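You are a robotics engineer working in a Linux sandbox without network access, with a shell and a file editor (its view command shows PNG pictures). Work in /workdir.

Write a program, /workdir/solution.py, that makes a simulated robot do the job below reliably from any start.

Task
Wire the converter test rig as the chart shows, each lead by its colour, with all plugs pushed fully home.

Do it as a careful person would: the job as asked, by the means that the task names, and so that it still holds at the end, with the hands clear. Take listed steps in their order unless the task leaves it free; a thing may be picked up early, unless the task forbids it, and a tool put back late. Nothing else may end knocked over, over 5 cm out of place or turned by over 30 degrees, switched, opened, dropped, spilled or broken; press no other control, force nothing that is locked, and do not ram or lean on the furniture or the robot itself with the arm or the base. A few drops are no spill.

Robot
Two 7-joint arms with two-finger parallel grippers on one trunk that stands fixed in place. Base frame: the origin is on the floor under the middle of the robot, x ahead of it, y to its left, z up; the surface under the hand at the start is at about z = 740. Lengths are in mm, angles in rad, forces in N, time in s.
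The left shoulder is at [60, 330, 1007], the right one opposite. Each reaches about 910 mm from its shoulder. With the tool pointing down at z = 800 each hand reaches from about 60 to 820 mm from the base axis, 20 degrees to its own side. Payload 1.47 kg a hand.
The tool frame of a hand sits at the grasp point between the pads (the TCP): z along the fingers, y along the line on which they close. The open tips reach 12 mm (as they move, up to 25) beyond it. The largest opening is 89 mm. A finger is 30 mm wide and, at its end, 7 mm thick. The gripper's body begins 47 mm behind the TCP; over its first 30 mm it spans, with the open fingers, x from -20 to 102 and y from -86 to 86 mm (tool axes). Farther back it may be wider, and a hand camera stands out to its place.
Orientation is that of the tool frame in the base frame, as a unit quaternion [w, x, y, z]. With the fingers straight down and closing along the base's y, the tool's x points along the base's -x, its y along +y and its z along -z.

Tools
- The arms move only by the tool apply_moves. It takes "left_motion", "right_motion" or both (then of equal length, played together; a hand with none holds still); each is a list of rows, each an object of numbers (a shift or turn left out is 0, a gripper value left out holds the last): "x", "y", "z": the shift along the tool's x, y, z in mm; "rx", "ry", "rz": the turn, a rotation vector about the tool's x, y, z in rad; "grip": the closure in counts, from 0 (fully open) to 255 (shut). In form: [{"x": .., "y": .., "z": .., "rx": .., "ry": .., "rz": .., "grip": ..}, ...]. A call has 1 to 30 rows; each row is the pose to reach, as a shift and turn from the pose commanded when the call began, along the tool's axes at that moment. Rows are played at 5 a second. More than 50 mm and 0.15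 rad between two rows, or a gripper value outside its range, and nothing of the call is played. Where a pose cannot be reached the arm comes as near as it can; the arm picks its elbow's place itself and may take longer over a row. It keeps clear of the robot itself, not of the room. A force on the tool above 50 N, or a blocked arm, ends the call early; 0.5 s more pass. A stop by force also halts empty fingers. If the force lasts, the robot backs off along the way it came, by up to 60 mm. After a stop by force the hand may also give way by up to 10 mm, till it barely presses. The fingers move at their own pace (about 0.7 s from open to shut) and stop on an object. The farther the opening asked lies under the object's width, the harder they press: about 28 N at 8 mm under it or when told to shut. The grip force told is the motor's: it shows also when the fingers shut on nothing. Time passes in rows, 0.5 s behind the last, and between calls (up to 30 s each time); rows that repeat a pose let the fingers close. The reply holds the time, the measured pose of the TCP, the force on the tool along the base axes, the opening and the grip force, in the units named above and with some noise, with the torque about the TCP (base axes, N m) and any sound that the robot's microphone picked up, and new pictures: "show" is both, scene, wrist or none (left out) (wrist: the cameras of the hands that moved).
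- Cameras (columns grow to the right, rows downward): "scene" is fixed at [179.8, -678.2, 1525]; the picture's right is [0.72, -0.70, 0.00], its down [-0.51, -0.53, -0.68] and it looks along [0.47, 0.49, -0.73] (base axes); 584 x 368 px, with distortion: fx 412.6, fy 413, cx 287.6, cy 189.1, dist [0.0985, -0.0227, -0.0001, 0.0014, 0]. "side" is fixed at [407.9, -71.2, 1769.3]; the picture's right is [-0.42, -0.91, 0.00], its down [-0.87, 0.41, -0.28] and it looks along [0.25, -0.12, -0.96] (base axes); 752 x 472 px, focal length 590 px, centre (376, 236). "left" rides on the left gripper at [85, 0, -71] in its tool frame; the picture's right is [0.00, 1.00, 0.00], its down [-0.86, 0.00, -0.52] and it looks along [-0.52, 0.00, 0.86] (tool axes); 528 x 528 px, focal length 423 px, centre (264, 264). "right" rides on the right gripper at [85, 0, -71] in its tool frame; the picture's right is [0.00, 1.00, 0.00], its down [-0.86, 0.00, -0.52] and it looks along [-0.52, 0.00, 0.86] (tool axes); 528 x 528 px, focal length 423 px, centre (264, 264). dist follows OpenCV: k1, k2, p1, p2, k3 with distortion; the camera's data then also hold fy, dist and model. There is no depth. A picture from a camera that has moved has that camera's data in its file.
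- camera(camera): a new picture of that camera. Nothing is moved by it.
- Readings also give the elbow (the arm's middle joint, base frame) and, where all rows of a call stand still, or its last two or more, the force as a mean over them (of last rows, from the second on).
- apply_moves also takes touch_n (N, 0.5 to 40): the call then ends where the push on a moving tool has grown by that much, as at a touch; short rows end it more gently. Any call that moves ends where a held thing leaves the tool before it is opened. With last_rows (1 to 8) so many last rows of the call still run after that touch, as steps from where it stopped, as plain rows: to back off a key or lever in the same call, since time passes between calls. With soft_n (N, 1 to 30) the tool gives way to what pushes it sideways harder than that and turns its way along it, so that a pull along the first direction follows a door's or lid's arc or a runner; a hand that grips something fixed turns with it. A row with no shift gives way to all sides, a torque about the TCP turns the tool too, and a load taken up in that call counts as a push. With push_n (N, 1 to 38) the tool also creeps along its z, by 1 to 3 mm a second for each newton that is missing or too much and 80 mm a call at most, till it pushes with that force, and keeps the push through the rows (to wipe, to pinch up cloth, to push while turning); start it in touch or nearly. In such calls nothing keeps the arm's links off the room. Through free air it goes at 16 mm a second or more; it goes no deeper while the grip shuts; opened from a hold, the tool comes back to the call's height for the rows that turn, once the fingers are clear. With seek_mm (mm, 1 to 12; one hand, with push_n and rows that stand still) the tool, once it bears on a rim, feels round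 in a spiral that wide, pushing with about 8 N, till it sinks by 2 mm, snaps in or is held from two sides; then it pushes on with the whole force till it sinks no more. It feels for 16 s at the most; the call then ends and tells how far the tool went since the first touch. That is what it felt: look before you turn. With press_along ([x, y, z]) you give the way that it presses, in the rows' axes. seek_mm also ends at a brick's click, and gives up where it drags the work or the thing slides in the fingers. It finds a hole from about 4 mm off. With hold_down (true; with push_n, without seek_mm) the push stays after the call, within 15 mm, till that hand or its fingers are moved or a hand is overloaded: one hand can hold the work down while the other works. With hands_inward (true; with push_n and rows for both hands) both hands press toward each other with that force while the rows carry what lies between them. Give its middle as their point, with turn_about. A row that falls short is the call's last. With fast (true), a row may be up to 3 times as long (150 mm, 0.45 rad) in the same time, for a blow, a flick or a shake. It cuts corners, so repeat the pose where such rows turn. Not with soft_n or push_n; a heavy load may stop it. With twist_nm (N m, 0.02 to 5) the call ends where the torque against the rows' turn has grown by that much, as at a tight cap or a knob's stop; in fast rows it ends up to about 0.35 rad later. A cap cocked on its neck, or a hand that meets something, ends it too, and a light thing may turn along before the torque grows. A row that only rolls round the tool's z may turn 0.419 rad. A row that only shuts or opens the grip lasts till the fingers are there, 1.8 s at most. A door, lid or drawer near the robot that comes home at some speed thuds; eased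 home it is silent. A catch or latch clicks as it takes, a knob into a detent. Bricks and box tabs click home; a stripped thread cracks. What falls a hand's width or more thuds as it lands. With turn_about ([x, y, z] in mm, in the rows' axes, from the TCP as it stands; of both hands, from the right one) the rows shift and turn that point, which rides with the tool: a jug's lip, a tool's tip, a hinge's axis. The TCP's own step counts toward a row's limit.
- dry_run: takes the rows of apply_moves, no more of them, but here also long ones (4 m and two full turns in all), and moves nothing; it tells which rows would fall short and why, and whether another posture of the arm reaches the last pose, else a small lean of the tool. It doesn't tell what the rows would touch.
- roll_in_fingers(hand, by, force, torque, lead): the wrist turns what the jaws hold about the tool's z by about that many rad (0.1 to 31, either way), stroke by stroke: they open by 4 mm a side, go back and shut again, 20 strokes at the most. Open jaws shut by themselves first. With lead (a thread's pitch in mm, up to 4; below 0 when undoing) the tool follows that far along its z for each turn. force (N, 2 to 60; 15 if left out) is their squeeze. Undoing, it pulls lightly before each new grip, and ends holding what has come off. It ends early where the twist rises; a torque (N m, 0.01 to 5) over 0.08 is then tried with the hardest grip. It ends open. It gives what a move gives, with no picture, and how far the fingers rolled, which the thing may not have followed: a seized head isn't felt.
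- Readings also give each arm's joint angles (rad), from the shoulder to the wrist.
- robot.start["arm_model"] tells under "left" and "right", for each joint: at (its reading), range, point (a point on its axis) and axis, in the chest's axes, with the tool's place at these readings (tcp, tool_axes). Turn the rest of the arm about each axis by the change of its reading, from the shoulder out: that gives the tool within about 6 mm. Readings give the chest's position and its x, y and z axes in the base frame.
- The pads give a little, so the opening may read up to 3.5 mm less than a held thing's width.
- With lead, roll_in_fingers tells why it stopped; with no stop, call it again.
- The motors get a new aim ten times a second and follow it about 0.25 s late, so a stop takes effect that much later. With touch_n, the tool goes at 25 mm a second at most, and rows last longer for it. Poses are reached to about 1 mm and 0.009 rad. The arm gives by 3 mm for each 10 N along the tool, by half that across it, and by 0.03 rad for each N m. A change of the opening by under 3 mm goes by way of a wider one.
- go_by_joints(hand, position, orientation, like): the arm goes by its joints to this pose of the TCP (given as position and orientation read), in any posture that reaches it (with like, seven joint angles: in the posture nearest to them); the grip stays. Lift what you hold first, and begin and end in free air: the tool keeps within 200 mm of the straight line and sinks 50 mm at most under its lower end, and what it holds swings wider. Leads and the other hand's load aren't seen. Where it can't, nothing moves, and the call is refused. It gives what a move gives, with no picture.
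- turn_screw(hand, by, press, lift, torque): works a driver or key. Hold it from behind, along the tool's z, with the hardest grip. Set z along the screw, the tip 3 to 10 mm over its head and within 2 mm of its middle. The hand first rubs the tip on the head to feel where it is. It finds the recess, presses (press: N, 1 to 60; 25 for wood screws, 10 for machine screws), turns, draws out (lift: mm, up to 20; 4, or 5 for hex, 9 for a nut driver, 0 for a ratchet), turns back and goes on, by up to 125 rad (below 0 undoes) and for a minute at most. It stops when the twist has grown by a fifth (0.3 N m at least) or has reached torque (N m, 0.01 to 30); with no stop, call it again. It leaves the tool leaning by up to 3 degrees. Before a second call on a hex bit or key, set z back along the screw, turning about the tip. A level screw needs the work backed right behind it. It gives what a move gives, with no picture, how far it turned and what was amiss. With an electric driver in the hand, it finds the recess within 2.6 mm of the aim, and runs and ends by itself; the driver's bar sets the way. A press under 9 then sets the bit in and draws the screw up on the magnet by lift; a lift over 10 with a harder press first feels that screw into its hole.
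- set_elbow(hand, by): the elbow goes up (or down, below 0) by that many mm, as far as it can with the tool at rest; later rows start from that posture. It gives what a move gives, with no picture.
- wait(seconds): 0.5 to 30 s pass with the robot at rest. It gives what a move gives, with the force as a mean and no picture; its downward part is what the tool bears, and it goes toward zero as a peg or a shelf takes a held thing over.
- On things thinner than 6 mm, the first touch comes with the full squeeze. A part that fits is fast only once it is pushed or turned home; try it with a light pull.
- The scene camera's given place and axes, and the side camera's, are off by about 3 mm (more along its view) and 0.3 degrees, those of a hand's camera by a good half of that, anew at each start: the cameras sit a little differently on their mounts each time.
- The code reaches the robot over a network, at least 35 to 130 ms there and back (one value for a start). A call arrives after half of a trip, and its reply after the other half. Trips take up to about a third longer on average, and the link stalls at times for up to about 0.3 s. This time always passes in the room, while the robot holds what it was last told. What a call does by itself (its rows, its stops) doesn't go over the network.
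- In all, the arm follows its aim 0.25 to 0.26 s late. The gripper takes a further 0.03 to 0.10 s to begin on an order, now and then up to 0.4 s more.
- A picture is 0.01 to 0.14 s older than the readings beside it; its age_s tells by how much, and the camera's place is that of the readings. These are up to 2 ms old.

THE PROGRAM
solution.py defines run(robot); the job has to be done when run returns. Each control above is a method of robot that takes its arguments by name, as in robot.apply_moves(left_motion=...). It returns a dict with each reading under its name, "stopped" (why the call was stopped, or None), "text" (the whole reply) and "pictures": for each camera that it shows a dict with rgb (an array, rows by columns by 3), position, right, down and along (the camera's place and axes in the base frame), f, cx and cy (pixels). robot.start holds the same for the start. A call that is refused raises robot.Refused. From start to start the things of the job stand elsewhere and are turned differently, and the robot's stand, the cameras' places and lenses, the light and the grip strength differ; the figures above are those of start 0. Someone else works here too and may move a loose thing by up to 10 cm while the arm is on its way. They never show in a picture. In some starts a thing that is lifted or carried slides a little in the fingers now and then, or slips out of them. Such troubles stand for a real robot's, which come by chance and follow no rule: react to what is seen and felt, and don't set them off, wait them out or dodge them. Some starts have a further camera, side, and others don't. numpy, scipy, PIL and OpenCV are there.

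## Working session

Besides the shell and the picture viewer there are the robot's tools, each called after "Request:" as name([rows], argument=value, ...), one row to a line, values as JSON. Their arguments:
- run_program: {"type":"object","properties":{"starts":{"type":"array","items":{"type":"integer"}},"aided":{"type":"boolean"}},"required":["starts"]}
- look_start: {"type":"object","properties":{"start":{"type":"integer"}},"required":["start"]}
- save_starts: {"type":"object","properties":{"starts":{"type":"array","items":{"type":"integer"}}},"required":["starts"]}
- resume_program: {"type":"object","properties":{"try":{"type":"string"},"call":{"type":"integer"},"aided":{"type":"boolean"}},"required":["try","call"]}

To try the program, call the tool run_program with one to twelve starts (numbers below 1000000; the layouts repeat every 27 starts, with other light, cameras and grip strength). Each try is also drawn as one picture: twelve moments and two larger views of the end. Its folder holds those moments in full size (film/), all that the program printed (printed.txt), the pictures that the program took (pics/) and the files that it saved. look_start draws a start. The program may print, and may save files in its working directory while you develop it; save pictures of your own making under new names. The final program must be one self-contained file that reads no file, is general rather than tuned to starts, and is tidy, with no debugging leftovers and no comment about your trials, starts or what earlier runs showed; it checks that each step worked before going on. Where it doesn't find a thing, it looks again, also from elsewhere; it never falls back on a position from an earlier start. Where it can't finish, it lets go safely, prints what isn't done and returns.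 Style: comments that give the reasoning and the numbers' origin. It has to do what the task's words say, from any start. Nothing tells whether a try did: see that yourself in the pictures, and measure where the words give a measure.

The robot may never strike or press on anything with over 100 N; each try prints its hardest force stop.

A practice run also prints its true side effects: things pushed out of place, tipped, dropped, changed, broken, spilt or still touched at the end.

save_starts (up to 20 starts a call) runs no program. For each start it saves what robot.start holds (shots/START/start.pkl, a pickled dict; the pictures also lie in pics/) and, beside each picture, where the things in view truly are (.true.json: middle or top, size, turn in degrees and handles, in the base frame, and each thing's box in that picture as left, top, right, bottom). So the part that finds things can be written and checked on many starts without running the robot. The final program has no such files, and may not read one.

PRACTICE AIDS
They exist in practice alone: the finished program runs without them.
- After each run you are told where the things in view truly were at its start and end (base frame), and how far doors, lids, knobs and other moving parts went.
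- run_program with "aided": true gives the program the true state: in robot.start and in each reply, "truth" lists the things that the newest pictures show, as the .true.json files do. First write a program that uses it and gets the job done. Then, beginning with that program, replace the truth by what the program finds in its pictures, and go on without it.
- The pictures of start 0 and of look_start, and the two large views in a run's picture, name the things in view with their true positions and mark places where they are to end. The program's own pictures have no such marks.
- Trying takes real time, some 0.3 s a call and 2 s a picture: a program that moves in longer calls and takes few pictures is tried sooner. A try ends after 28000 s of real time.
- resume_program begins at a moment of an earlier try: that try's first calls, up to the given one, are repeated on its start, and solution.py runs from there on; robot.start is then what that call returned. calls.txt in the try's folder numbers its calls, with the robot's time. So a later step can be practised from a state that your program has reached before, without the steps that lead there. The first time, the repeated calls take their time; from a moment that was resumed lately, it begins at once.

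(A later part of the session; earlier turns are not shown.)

```bash
cd /workdir && ls -la . src dev runs && cat src/a_model.py
```

```text
.:
total 92
drwxr-xr-x  9 agent agent  4096 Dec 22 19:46 .
drwxr-xr-x 22 root  root   4096 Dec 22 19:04 ..
drwxr-xr-x  2 agent agent  4096 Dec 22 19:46 __pycache__
drwxr-xr-x  2 agent agent  4096 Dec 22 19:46 dev
drwxr-xr-x  2 agent agent  4096 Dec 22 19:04 pics
drwxr-xr-x  5 agent agent  4096 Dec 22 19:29 runs
drwxr-xr-x 42 agent agent  4096 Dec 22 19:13 shots
-rw-r--r--  1 agent agent 53434 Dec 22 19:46 solution.py
drwxr-xr-x  2 agent agent  4096 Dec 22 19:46 src
drwxr-xr-x  3 agent agent  4096 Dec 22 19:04 start0

dev:
total 5956
drwxr-xr-x 2 agent agent    4096 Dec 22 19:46 .
drwxr-xr-x 9 agent agent    4096 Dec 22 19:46 ..
-rw-r--r-- 1 agent agent     127 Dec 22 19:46 build.sh
-rw-r--r-- 1 agent agent    1526 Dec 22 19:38 col.py
-rw-r--r-- 1 agent agent    1561 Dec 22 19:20 e1.py
-rw-r--r-- 1 agent agent    1644 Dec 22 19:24 e2.py
-rw-r--r-- 1 agent agent    1904 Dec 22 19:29 e3.py
-rw-r--r-- 1 agent agent    1706 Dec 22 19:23 kin.py
-rw-r--r-- 1 agent agent    2065 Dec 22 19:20 lib0.py
-rw-r--r-- 1 agent agent    3156 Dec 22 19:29 lib1.py
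-rw-r--r-- 1 agent agent 1187168 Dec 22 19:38 m1.png
-rw-r--r-- 1 agent agent 4834185 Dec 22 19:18 m2.png
-rw-r--r-- 1 agent agent     799 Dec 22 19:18 mont.py
-rw-r--r-- 1 agent agent    1231 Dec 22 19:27 ortho.py
-rw-r--r-- 1 agent agent    1712 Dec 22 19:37 ortho2.py
-rw-r--r-- 1 agent agent    1909 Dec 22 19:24 reach.py
-rw-r--r-- 1 agent agent     395 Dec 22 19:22 show.py
-rw-r--r-- 1 agent agent    1350 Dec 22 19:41 t1.py
-rw-r--r-- 1 agent agent    1828 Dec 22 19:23 tri.py
-rw-r--r-- 1 agent agent     691 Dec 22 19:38 truth.py

runs:
total 20
drwxr-xr-x 5 agent agent 4096 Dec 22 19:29 .
drwxr-xr-x 9 agent agent 4096 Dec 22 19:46 ..
drwxr-xr-x 4 agent agent 4096 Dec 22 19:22 003_start0
drwxr-xr-x 4 agent agent 4096 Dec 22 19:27 004_start0
drwxr-xr-x 4 agent agent 4096 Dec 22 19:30 005_start0

src:
total 68
drwxr-xr-x 2 agent agent  4096 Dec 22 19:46 .
drwxr-xr-x 9 agent agent  4096 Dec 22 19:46 ..
-rw-r--r-- 1 agent agent  6941 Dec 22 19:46 a_model.py
-rw-r--r-- 1 agent agent 21316 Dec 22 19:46 b_vision.py
-rw-r--r-- 1 agent agent 10006 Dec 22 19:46 c_hand.py
-rw-r--r-- 1 agent agent 15171 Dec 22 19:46 d_job.py
"""Wire the converter test rig: five patch leads, ten banana plugs.

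The plugs lie flat and the sockets face up, so every plug has to be turned by a
right angle.  A hand takes it by the body, leaning a little over the cable, and
then lies down nearly level over the rig, which stands the plug upright.  The
hand camera finds the plug, the grip and the socket; the force sensor finds the
board, the panel and the hole.

Units: mm, N, s; angles in degrees unless they are joint angles.
"""
import cv2
import numpy as np
from scipy.optimize import least_squares
from scipy.spatial.transform import Rotation

UP = np.array([0.0, 0.0, 1.0])

# ---------------------------------------------------------------------------
# The kit, measured from close pictures.  Rig frame: the origin lies on the
# board under the middle of the front row of sockets; x runs to the back of the
# rig, y to the left and z up.
# ---------------------------------------------------------------------------
SOCKETS = {
    "SUPPLY +": (0, 170, 62), "SUPPLY -": (0, 130, 62),
    "AMMETER A": (0, 73, 52), "AMMETER COM": (0, 33, 52),
    "CONVERTER IN +": (55, -25, 46), "CONVERTER IN -": (0, -25, 46),
    "CONVERTER OUT +": (55, -75, 46), "CONVERTER OUT -": (0, -75, 46),
    "LOAD 1": (0, -133, 42), "LOAD 2": (0, -173, 42),
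}
RING_INNER, RING_OUTER = 7.0, 9.5  # radii of the ring printed round each hole
# Solid parts as (lowest corner, highest corner).
SOLIDS = {
    "board": ((-200, -390, -8), (150, 390, 0)),
    "plinth": ((-38, -206, 0), (110, 206, 12)),
    "supply": ((-26, 105, 0), (98, 195, 62)),
    "ammeter": ((-26, 11, 0), (98, 95, 52)),
    "converter": ((-26, -100, 0), (98, 0, 46)),
    "load": ((-26, -195, 0), (98, -111, 42)),
    "resistor": ((45, -188, 0), (73, -118, 72)),
    "chart": ((190, -200, 0), (320, 200, 260)),
}
BOARD_HEIGHT = 748.0  # first guess only: the stated table height plus the board

# A plug, along its axis from its middle towards the pin.
PIN_TIP, SHOULDER, BODY_END, TAIL_END = 27.5, 10.5, -17.5, -27.5
BODY_RADIUS, PIN_RADIUS = 6.0, 2.0
TAIL_RADII = (4.0, 2.7)  # at the body and at the cable
PIN_LENGTH = PIN_TIP - SHOULDER

# Hue of each plastic as r, g, b over the largest of the three, once the board's
# grey has been made neutral.  That takes out the light and the camera's cast.
HUES = {"red": (1, 0.31, 0.27), "yellow": (1, 0.85, 0.25),
        "green": (0.41, 1, 0.53), "blue": (0.34, 0.53, 1)}
# Parts of the rig that have a lead's colour; the black one is the supply's display.
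CAMOUFLAGE = {"yellow": ((-27, 10, 11), (99, 96, 53)), "green": ((44, -189, 42), (74, -117, 73)),
              "black": ((54, 122, 62), (80, 178, 64))}

# The hand camera in the tool frame: its place and, as rows, right, down, along.
CAMERA_PLACE = np.array([85.0, 0.0, -70.4])
CAMERA_AXES = np.array([[0, 1, 0], [-0.856, 0, -0.517], [-0.517, 0, 0.856]])
# A finger pad spans x = -15..15 and ends at z = 25.3 when nearly shut (found by
# touching the board).
PAD_HALF, PAD_END = 15.0, 25.3
# The rest of the hand in the tool frame, measured with the other hand's camera:
# palm, housing, the block on its back, camera, camera stalk, wrist.
HAND_BOXES = (((-21, -53, -77), (32, 53, -45)), ((-33, -51, -150), (38, 51, -77)),
              ((-55, -21, -119), (-29, 21, -76)), ((69, -13, -97), (108, 13, -62)),
              ((36, -6, -122), (80, 6, -85)), ((-45, -45, -290), (45, 45, -150)))


def unit(v):
    v = np.asarray(v, float)
    return v / np.maximum(np.linalg.norm(v, axis=-1, keepdims=True), 1e-9)


def turn(vector):
    """Matrix of a rotation vector in rad."""
    return Rotation.from_rotvec(vector).as_matrix()


def turn_between(a, b):
    """Rotation vector, in the axes of frame a, that takes a to b."""
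    return Rotation.from_matrix(a.T @ b).as_rotvec()


def heading(yaw, rise=0.0):
    """Unit vector(s) with the given bearing and elevation."""
    yaw, rise = np.broadcast_arrays(np.radians(yaw), np.radians(rise))
    return np.stack([np.cos(yaw) * np.cos(rise), np.sin(yaw) * np.cos(rise), np.sin(rise)], -1)


def bearing(v):
    return float(np.degrees(np.arctan2(v[1], v[0])))


def wrap(angle):
    return (angle + 180.0) % 360.0 - 180.0


def attitude(yaw, tilt):
    """Tool axes with the camera's side towards yaw and the fingers swung from
    straight down towards that side by tilt."""
    x, z = heading(yaw, tilt), heading(yaw, tilt - 90.0)
    return np.column_stack([x, np.cross(z, x), z])


def ramp(x, zero, one):
    return np.clip((x - zero) / (one - zero), 0.0, 1.0)


def box_corners(low, high):
    return np.array(np.meshgrid(*zip(low, high)), float).reshape(3, -1).T


def box_distance(points, low, high):
    """Signed distance of points from a box; negative inside."""
    low, high = np.asarray(low, float), np.asarray(high, float)
    q = np.abs(points - (low + high) / 2) - (high - low) / 2
    return np.linalg.norm(np.maximum(q, 0), axis=-1) + np.minimum(q.max(-1), 0)


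class Rig:
    """Where the rig stands."""

    def __init__(self, origin, yaw):
        self.origin, self.yaw = np.array(origin, float), float(yaw)
        self.axes = turn(UP * np.radians(yaw))

    def to_base(self, points):
        return np.asarray(points, float) @ self.axes.T + self.origin

    def to_rig(self, points):
        return (np.asarray(points, float) - self.origin) @ self.axes

    def socket(self, name):
        return self.to_base(SOCKETS[name])

    def distance(self, points, skip=()):
        """Distance of points from the nearest solid part."""
        local = self.to_rig(points)
        return np.min([box_distance(local, *box) for name, box in SOLIDS.items() if name not in skip], axis=0)

    def hides(self, eye, points):
        """Which points have a solid part between them and the eye."""
        start = self.to_rig(eye)
        step = self.to_rig(points) - start
        step = np.where(np.abs(step) < 1e-6, 1e-6, step)
        hidden = np.zeros(step.shape[:-1], bool)
        for low, high in SOLIDS.values():
            a, b = (np.add(low, 1.5) - start) / step, (np.add(high, -1.5) - start) / step
            enter, leave = np.minimum(a, b).max(-1), np.maximum(a, b).min(-1)
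            hidden |= (enter < leave) & (enter < 1) & (leave > 0)
        return hidden


class Plug:
    """A plug's middle and the direction in which its pin points."""

    def __init__(self, middle, axis, score=0.0):
        self.middle, self.axis, self.score = np.array(middle, float), unit(axis), score

    def at(self, along):
        return self.middle + along * self.axis

    def spine(self):
        """Points along the plug, from tail to tip."""
        return self.middle + np.linspace(TAIL_END, PIN_TIP, 12)[:, None] * self.axis

    def moved(self, place, axes):
        return Plug(place + axes @ self.middle, axes @ self.axis, self.score)

    def seen_from(self, place, axes):
        return Plug(axes.T @ (self.middle - place), axes.T @ self.axis, self.score)
```

```bash
cd /workdir && cat src/b_vision.py
```

```text
# ---------------------------------------------------------------------------
# Seeing
# ---------------------------------------------------------------------------
class View:
    """One picture and its camera.  For a hand camera, opening is that of the
    fingers, and mount the correction of its place (3 mm, 3 rad; camera axes)."""

    def __init__(self, picture, camera, opening=None, mount=None):
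        self.camera, self.opening = camera, opening
        self.rgb = np.asarray(picture["rgb"], np.float32)
        self.focal = np.array([picture["f"], picture.get("fy", picture["f"])], float)
        self.centre = np.array([picture["cx"], picture["cy"]], float) - 0.5  # pixel middles
        self.dist = picture.get("dist")
        self.told_place = np.array(picture["position"], float)
        self.told_axes = np.array([picture["right"], picture["down"], picture["along"]], float)
        self.remount(np.zeros(6) if mount is None else mount)
        self.white = np.full(3, 135.0, np.float32)
        self.maps = {}

    def remount(self, mount):
        self.place = self.told_place + self.told_axes.T @ mount[:3]
        self.axes = turn(mount[3:]) @ self.told_axes

    def tool_pose(self):
        """Pose of the hand that carries this camera."""
        axes = self.told_axes.T @ CAMERA_AXES
        return self.told_place - axes @ CAMERA_PLACE, axes

    def project(self, points):
        local = (np.asarray(points, float) - self.place) @ self.axes.T
        depth = local[..., 2:]
        xy = local[..., :2] / np.maximum(depth, 1.0)
        if self.dist is not None:
            k1, k2, p1, p2, k3 = self.dist
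            x, y = np.clip(xy[..., 0], -1.2, 1.2), np.clip(xy[..., 1], -1.2, 1.2)
            r = x * x + y * y
            xy = np.stack([x * k + 2 * p1 * x * y + p2 * (r + 2 * x * x),
                           y * k + p1 * (r + 2 * y * y) + 2 * p2 * x * y], -1)
        return np.where(depth > 1.0, xy * self.focal + self.centre, -1e4)

    def ray(self, pixel):
        """Direction of a pixel; for the hand cameras, which do not distort."""
        return unit(np.append((np.asarray(pixel) - self.centre) / self.focal, 1.0) @ self.axes)

    def sample(self, image, points, outside=0.0):
        return sample_pixels(image, self.project(points), outside)

    def balance(self, rig, fallback):
        """Take white from the board; returns it for pictures that show no board."""
        x, y = np.meshgrid(np.arange(-195, 150, 8.0), np.arange(-385, 390, 8.0))
        points = rig.to_base(np.stack([x, y, np.zeros_like(x)], -1).reshape(-1, 3))
        points = points[(rig.distance(points, skip=("board",)) > 15) & ~rig.hides(self.place, points)]
        points = points[self.sample(self.clear(), points) > 0.9]
        self.white = fallback
        if len(points) > 80:
            colours = self.sample(self.rgb, points)
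            level = colours.sum(1)
            self.white = np.median(colours[level >= np.percentile(level, 35)], axis=0)
        self.maps = {"clear": self.clear()}
        return self.white

    def readable(self, colour, rig):
        """Like clear, but also 0 on the part of the rig that has this colour itself."""
        if colour not in CAMOUFLAGE:
            return self.clear()
        if (colour, "readable") not in self.maps:
            mask = self.clear().copy()
            pixels = self.project(rig.to_base(box_corners(*CAMOUFLAGE[colour])))
            if pixels.min() > -1e4:
                cv2.fillConvexPoly(mask, cv2.convexHull(np.round(pixels).astype(np.int32)), 0.0)
            self.maps[colour, "readable"] = np.maximum(mask, self.clear() * (self.likeness(colour) < 0.5))
        return self.maps[colour, "readable"]

    def clear(self):
        """1 where the room shows, 0 where this hand's own fingers do."""
        if "clear" not in self.maps:
            mask = np.ones(self.rgb.shape[:2], np.float32)
            if self.opening is not None:
                place, axes = self.tool_pose()
                for box in finger_boxes(self.opening):
                    pixels = self.project(place + box_corners(*box) @ axes.T)
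                    cv2.fillConvexPoly(mask, cv2.convexHull(np.round(pixels).astype(np.int32)), 0.0)
                mask = cv2.erode(mask, np.ones((7, 7), np.uint8))
            self.maps["clear"] = mask
        return self.maps["clear"]

    def likeness(self, colour):
        """How much each pixel looks like that plastic or like a brass pin, 0 to 1."""
        if colour not in self.maps:
            rgb = cv2.GaussianBlur(self.rgb, (0, 0), 0.6) / self.white
            level = np.maximum(rgb.max(2), 0.12)
            hue = rgb / level[..., None]
            if colour == "black":
                # Black plastic has 0.3 to 0.45 of the board's brightness, a shadow 0.55 or more.
                value = ramp(level, 0.68, 0.40) * ramp(np.ptp(rgb, axis=2) / level, 0.42, 0.25)
            elif colour == "brass":
                value = ramp(hue[..., 0] - hue[..., 2], 0.1, 0.45) * ramp(hue[..., 1], 0.45, 0.65)
            else:
                # Mixed with grey, a hue moves along a line; far from the line it is another one.
                line = np.array(HUES[colour], np.float32) - 1
                share = (hue - 1) @ line / (line @ line)
                aside = np.linalg.norm(hue - 1 - share[..., None] * line, axis=2)
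                value = ramp(share, 0.3, 0.8) * ramp(aside, 0.26, 0.14)
            self.maps[colour] = value.astype(np.float32)
        return self.maps[colour]


def sample_pixels(image, pixels, outside=0.0):
    """Bilinear samples of an image at an array of (column, row) of any shape."""
    flat = np.clip(pixels, -1e4, 1e4).astype(np.float32).reshape(-1, 2)
    count, width = len(flat), 4096  # remap takes no side over 32767
    grid = np.zeros((count // width + 1, min(width, count + 1), 2), np.float32)
    grid.reshape(-1, 2)[:count] = flat
    values = cv2.remap(image, grid, None, cv2.INTER_LINEAR, borderValue=(outside,) * 3)
    return values.reshape((-1,) + image.shape[2:])[:count].reshape(pixels.shape[:-1] + image.shape[2:])


def finger_boxes(opening):
    """Pads, their backing and the links of both fingers, as boxes in the tool frame."""
    half = opening / 2
    end = PAD_END - 13.0 * (opening / 89.0) ** 3  # the linkage draws the tips back as it opens
    boxes = [((-PAD_HALF, half, end - 39), (PAD_HALF, half + 7, end)),
             ((-9, half + 7, end - 39), (9, half + 13, end - 9)),
             ((-14, half + 1, -47), (14, half + 16, end - 39)),
             ((-8, half + 14, -47), (8, half + 30, end - 50)),
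             ((-8, half + 28, -66), (8, 58 + 0.3 * opening, end - 60))]
    return boxes + [((a[0], -b[1], a[2]), (b[0], -a[1], b[2])) for a, b in boxes]


def find_rig_roughly(views):
    """Best match of the row of coloured modules in the pictures, as (score, Rig)."""
    cell, reach = 4.0, 232.0
    x, y = np.meshgrid(np.arange(200, 1150, cell), np.arange(-900, 600, cell), indexing="ij")
    plane = np.stack([x, y, np.full_like(x, BOARD_HEIGHT + 50)], -1)  # about the modules' tops
    local = np.stack(np.meshgrid(*[np.arange(-reach, reach + 1, cell)] * 2, indexing="ij"), -1)
    # Warmth (log of red over blue) and brightness against the board's; a colour
    # cast only adds a constant to these, which the correlation ignores.
    looks = {"plinth": (0.3, -0.3), "supply": (0.15, 0.45), "ammeter": (1.35, 0.2),
             "converter": (-0.2, 0.25), "load": (0.0, 0.2), "resistor": (0.1, -0.25)}
    best = (0.0, None)
    for view in views:
        seen = view.sample(view.clear(), plane) > 0.9
        log = np.log(view.sample(cv2.GaussianBlur(view.rgb, (0, 0), 1.0), plane) + 8)
        picture = np.dstack([log[..., 0] - log[..., 2], log[..., 1]])
        if not seen.any():
            continue
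        picture[~seen] = np.median(picture[seen], axis=0)

        def match(yaw):
            u = local @ turn(UP * np.radians(yaw))[:2, :2] + (36, 0)
            inside = ((np.abs(u[..., 0] - 36) < 100) & (np.abs(u[..., 1]) < 210)).astype(np.float32)
            template = np.zeros(u.shape, np.float32)
            for name, look in looks.items():
                low, high = SOLIDS[name]
                template[((u > low[:2]) & (u < high[:2])).all(-1)] = look
            template[(np.abs(u - (58, 53)) < (21, 30)).all(-1)] = looks["supply"]  # the dial
            score = 0.0
            for k, weight in enumerate((0.7, 0.3)):
                t = (template[..., k] - template[..., k][inside > 0].mean()) * inside
                mean = cv2.filter2D(picture[..., k], -1, inside / inside.sum())
                spread = cv2.filter2D(picture[..., k] ** 2, -1, inside / inside.sum()) - mean ** 2
                score += weight * cv2.filter2D(picture[..., k], -1, t) / np.sqrt(
                    (np.maximum(spread, 0) + 0.01) * inside.sum() * (t * t).sum())
            i = np.unravel_index(score.argmax(), score.shape)
            middle = np.array([x[i], y[i], BOARD_HEIGHT])
            return float(score[i]), Rig(middle - 36 * heading(yaw), yaw)

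        # The rig faces the robot, give or take a generous angle.
        rough = max((match(yaw) for yaw in range(-48, 49, 12)), key=lambda m: m[0])
        found = max((match(rough[1].yaw + d) for d in range(-6, 7, 2)), key=lambda m: m[0])
        best = max(best, found, key=lambda m: m[0])
    return best


def ring_map(view, rig, name, reach):
    """Likeness to a socket's ring round its expected place, on a 0.5 mm grid."""
    span = np.arange(-reach - 12, reach + 12.1, 0.5)
    grid = np.stack([*np.meshgrid(span, span, indexing="ij"), np.zeros((len(span),) * 2)], -1)
    points = rig.to_base(grid + SOCKETS[name])
    green = np.log(view.sample(view.rgb, points)[..., 1] + 10)  # red and black are both dark in green
    r = np.hypot(*np.meshgrid(*[np.arange(-12, 12.1, 0.5)] * 2))
    dark = (r < 2.3) | ((r > RING_INNER) & (r < RING_OUTER))
    score = cv2.matchTemplate(green, cv2.GaussianBlur(1 - dark.astype(np.float32), (0, 0), 1.0), cv2.TM_CCOEFF_NORMED)
    return score * (view.sample(view.clear(), points[24:-24, 24:-24]) > 0.9)


def align_rings(view, rig, reach=30):
    """Shift and turn a rough rig until its rings match the picture: (rings matched, Rig)."""
    maps = {name: cv2.dilate(ring_map(view, rig, name, reach + 25), np.ones((5, 5))) for name in SOCKETS}
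    size, best = 4 * reach + 1, (-1.0, 0, rig)
    for yaw in np.arange(-7, 7.1, 0.5):
        layers = []
        for name, place in SOCKETS.items():
            i, j = np.round(50 + 2 * (turn(UP * np.radians(yaw)) @ place - place)[:2]).astype(int)
            layers.append(maps[name][i:i + size, j:j + size])
        total = np.sum(np.maximum(np.array(layers) - 0.3, 0), axis=0)
        i, j = np.unravel_index(total.argmax(), total.shape)
        if total[i, j] > best[0]:
            best = (total[i, j], sum(layer[i, j] > 0.55 for layer in layers),
                    Rig(rig.to_base([i / 2 - reach, j / 2 - reach, 0]), rig.yaw + yaw))
    return best[1:]


def find_ring(view, rig, name, reach=4):
    """Middle of a socket's ring on its panel, or None.  Each spoke measures the
    ring's radius on its own, so a cable or finger across it does no harm."""
    score = ring_map(view, rig, name, reach)
    if score.max() < 0.35:
        return None
    i, j = np.unravel_index(score.argmax(), score.shape)
    middle = rig.to_base(np.add(SOCKETS[name], (i / 2 - reach, j / 2 - reach, 0)))
    spokes = heading(np.arange(0, 360, 7.5))
    offsets, band = np.arange(-1.5, 1.51, 0.05), (RING_INNER + RING_OUTER) / 2
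    green = np.log(view.rgb[..., 1] + 10)

    def along(radius):
        return view.sample(green, middle + spokes[:, None] * (radius + offsets)[:, None])

    # A spoke's ring lies where the inner edge falls and the outer edge rises together.
    fall = along(RING_INNER - 0.5) - along(RING_INNER + 0.5)
    rise = along(RING_OUTER + 0.5) - along(RING_OUTER - 0.5)
    contrast = np.sqrt(np.maximum(fall, 0) * np.maximum(rise, 0))
    weight = np.maximum(contrast - 0.7 * contrast.max(1, keepdims=True), 0) + 1e-9
    found = (weight * offsets).sum(1) / weight.sum(1)
    usable = (contrast.max(1) > 0.2) & (view.sample(view.clear(), middle + band * spokes) > 0.9)
    good, shift = usable, np.zeros(2)
    for limit in (0.8, 0.4, 0.3):
        if good.sum() < 24:  # half of the ring
            return None
        shift = np.linalg.lstsq(spokes[good, :2], found[good], rcond=None)[0]
        good = usable & (np.abs(spokes[:, :2] @ shift - found) < limit)
    return middle + np.append(shift, 0) if good.sum() >= 24 else None


# Probes of a plug as (map, wanted, [(along, aside), ...]): coloured body and
# tail with nothing of that colour beside them, a brass pin that ends, a cable.
PROBES = (
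    ("colour", 1, [(s, t) for s in (-15.5, -10, -4, 2, 8.5) for t in (-4, 0, 4)]),
    ("colour", 0, [(s, 8.5) for s in (-15, -9, -3, 3, 9)]),
    ("colour", 0, [(s, -8.5) for s in (-15, -9, -3, 3, 9)]),
    ("colour", 0, [(s, t) for s in (14.5, 18, 22) for t in (-4.5, 4.5)]),
    ("brass", 1, [(s, 0) for s in (15, 17.5, 20, 22.5, 25)]),
    ("either", 0, [(s, t) for s in (31, 34) for t in (-1.5, 0, 1.5)]),
    ("colour", 1, [(s, 0) for s in (-20, -23, -26, -29, -32)]),
    ("colour", 0, [(s, t) for s in (-22, -26) for t in (-5.5, 5.5)]),
)
PROBE_WEIGHTS = np.array([3.0, 1.0, 1.0, 1.0, 1.0, 0.7, 0.7, 0.7])
PROBE_POINTS = np.array([p for _, _, group in PROBES for p in group], float)
PROBE_ENDS = np.cumsum([0] + [len(group) for _, _, group in PROBES])


def plug_scores(views, colour, rig, middles, axes):
    """How well each of many poses fits the pictures, 0 to 1: a weighted geometric
    mean of the probe groups, so that one that fails outright spoils the fit."""
    total = np.zeros(len(middles))
    for view in views:
        aside = unit(np.cross(axes, middles - view.place))
        pixels = view.project(middles[:, None] + PROBE_POINTS[:, :1] * axes[:, None]
                              + PROBE_POINTS[:, 1:] * aside[:, None])
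        values = {"colour": sample_pixels(view.likeness(colour), pixels),
                  "brass": sample_pixels(view.likeness("brass"), pixels)}
        values["either"] = np.maximum(values["colour"], values["brass"])
        clear = sample_pixels(view.readable(colour, rig), pixels)
        for k, (kind, wanted, _) in enumerate(PROBES):
            part = slice(PROBE_ENDS[k], PROBE_ENDS[k + 1])
            agree = values[kind][:, part] if wanted else 1 - values[kind][:, part]
            agree = agree * clear[:, part] + 0.4 * (1 - clear[:, part])  # unseen counts as doubtful
            total += PROBE_WEIGHTS[k] * np.log(0.1 + 0.9 * agree.mean(1))
    return np.exp(total / (PROBE_WEIGHTS.sum() * len(views)))


def thick_spots(view, colour, rig):
    """Middles of the patches of a colour that are thicker than a cable, as (pixel, radius)."""
    mask = ((view.likeness(colour) > 0.5) & (view.readable(colour, rig) > 0.5)).astype(np.uint8)
    depth = cv2.distanceTransform(mask, cv2.DIST_L2, 5)
    ridge = (depth > 3.0) & (depth >= 0.85 * cv2.dilate(depth, np.ones((25, 25), np.uint8)))
    count, labels, _, middles = cv2.connectedComponentsWithStats(ridge.astype(np.uint8))
    return [(middles[k], depth[labels == k].max()) for k in range(1, count)]


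def climb(views, colour, rig, plug, flat):
    """Local search for the best pose near a guess.  flat keeps it lying on the board."""
    random = np.random.default_rng(0)
    for spread in (3.0, 2.0, 1.2, 0.7, 0.4):
        middles = plug.middle + random.normal(0, spread, (400, 3))
        axes = plug.axis + random.normal(0, spread * 0.05, (400, 3))
        middles[0], axes[0] = plug.middle, plug.axis
        if flat:
            middles[:, 2], axes[:, 2] = rig.origin[2] + BODY_RADIUS, 0.0
        scores = plug_scores(views, colour, rig, middles, unit(axes))
        best = np.argsort(scores)[-8:]
        plug = Plug(middles[best].mean(0), unit(axes)[best].mean(0), scores.max())
    return plug


def find_plugs(views, colour, rig):
    """Loose plugs of a colour, best first.  One picture finds only those that lie
    flat on the board; two or more find them at any height and slope."""
    flat = len(views) == 1
    heights = np.array([BODY_RADIUS] if flat else np.r_[6:30:4, 30:100:5], float)
    directions = np.concatenate([heading(np.arange(0, 360, 15.0), rise)
                                 for rise in ((0,) if flat else (-60, -40, -20, 0, 20))])
    guesses = []
    for view in views:
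        for pixel, radius in thick_spots(view, colour, rig):
            ray = view.ray(pixel)
            if ray[2] > -0.2:
                continue
            ranges = (rig.origin[2] + heights - view.place[2]) / ray[2]
            points = view.place + ranges[:, None] * ray
            size = radius * ranges * (ray @ view.axes[2]) / view.focal[0] / BODY_RADIUS
            keep = (size > 0.6) & (size < 1.7) & (rig.distance(points) > 2) & ~rig.hides(view.place, points)
            keep &= box_distance(rig.to_rig(points), *SOLIDS["board"]) < 110
            for other in views:
                keep &= other.sample(other.likeness(colour), points) > 0.3
            if keep.any():
                axes = np.tile(directions, (keep.sum(), 1))
                middles = np.repeat(points[keep], len(directions), 0) - (SHOULDER + BODY_END) / 2 * axes
                scores = plug_scores(views, colour, rig, middles, axes)
                guesses += [Plug(middles[k], axes[k], scores[k]) for k in np.argsort(scores)[-2:]]
    guesses = sorted((g for g in guesses if g.score > 0.35), key=lambda g: -g.score)[:10]
    plugs = []
    for plug in sorted((climb(views, colour, rig, g, flat) for g in guesses), key=lambda g: -g.score):
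        apart = [np.linalg.norm(plug.spine()[2:8, None] - p.spine()[2:8], axis=2).min() for p in plugs]
        if plug.score > 0.7 and min(apart, default=99) > 8:  # two bodies cannot overlap
            plugs.append(plug)
    return plugs


def outline(view, plug):
    """Points on a plug's silhouette as (along, aside, across, is pin): aside is
    square to the line of sight, across is square to that and to the axis."""
    points = []
    for side in (-1, 1):
        points += [(s, side * BODY_RADIUS, 0, 0) for s in np.linspace(BODY_END + 2, SHOULDER - 2, 9)]
        points += [(s, side * np.interp(s, (TAIL_END, BODY_END), TAIL_RADII[::-1]), 0, 0) for s in (-23, -25)]
        points += [(s, side * PIN_RADIUS, 0, 1) for s in (17, 19, 21, 23, 25)]
        facing = np.sign(plug.axis @ (plug.middle - view.place))
        for aside in (3.2, 3.8, 4.4, 5.0):
            points.append((SHOULDER, side * aside, -facing * np.sqrt(BODY_RADIUS ** 2 - aside ** 2), 0))
        for aside in (4.8, 5.3):
            points.append((BODY_END, side * aside, facing * np.sqrt(BODY_RADIUS ** 2 - aside ** 2), 0))
    return np.array(points, float)


def outline_pixels(view, plug, points):
    sight = unit(plug.middle - view.place)
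    aside = unit(np.cross(plug.axis, sight))
    across = np.cross(aside, plug.axis)  # leads away from the camera
    return view.project(plug.middle + points[:, :3] @ np.array([plug.axis, aside, across]))


def refine_plug(views, colour, plug):
    """Fit the silhouette to the edges in two or more pictures, to a fraction of a mm."""
    for reach in (1.6, 1.0, 0.7):
        edges = []
        for view in views:
            points = outline(view, plug)
            pixels = outline_pixels(view, plug, points)
            rim = points[:, 2] != 0
            # Outward is sideways along the flanks and along the axis at the rims.
            nudge = np.where(rim[:, None], np.outer(np.sign(points[:, 0]), (1, 0, 0, 0)),
                             np.outer(np.sign(points[:, 1]), (0, 1, 0, 0)))
            normals = unit(outline_pixels(view, plug, points + nudge) - pixels)
            scale = view.focal[0] / ((plug.middle - view.place) @ view.axes[2])
            offsets = np.linspace(-reach, reach, 21) * scale
            lines = pixels[:, None] + offsets[:, None] * normals[:, None]
            step = normals[:, None] * max(1.0, 0.4 * scale)
            drops = [sample_pixels(image, lines - step) - sample_pixels(image, lines + step)
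                     for image in (view.likeness(colour), view.likeness("brass"))]
            drop = np.where(points[:, 3:] > 0, drops[1], drops[0])
            weight = np.maximum(drop - 0.6 * drop.max(1, keepdims=True), 0) + 1e-9
            good = (drop.max(1) > 0.2) & (sample_pixels(view.clear(), pixels) > 0.9)
            found = pixels + normals * ((weight * offsets).sum(1) / weight.sum(1))[:, None]
            edges.append((view, points[good], found[good], normals[good]))
        start = plug

        def posed(x):
            return Plug(start.middle + x[:3], start.axis + x[3:6] / 20, start.score)

        def misfit(x):
            # x[6] lets the whole outline swell, which blur and shadow make it do.
            errors = [((outline_pixels(view, posed(x), points) - found) * normals).sum(1) + x[6]
                      for view, points, found, normals in edges]
            return np.concatenate(errors + [0.15 * x])

        plug = posed(least_squares(misfit, np.zeros(7), loss="soft_l1", f_scale=0.5).x)
    return plug
```

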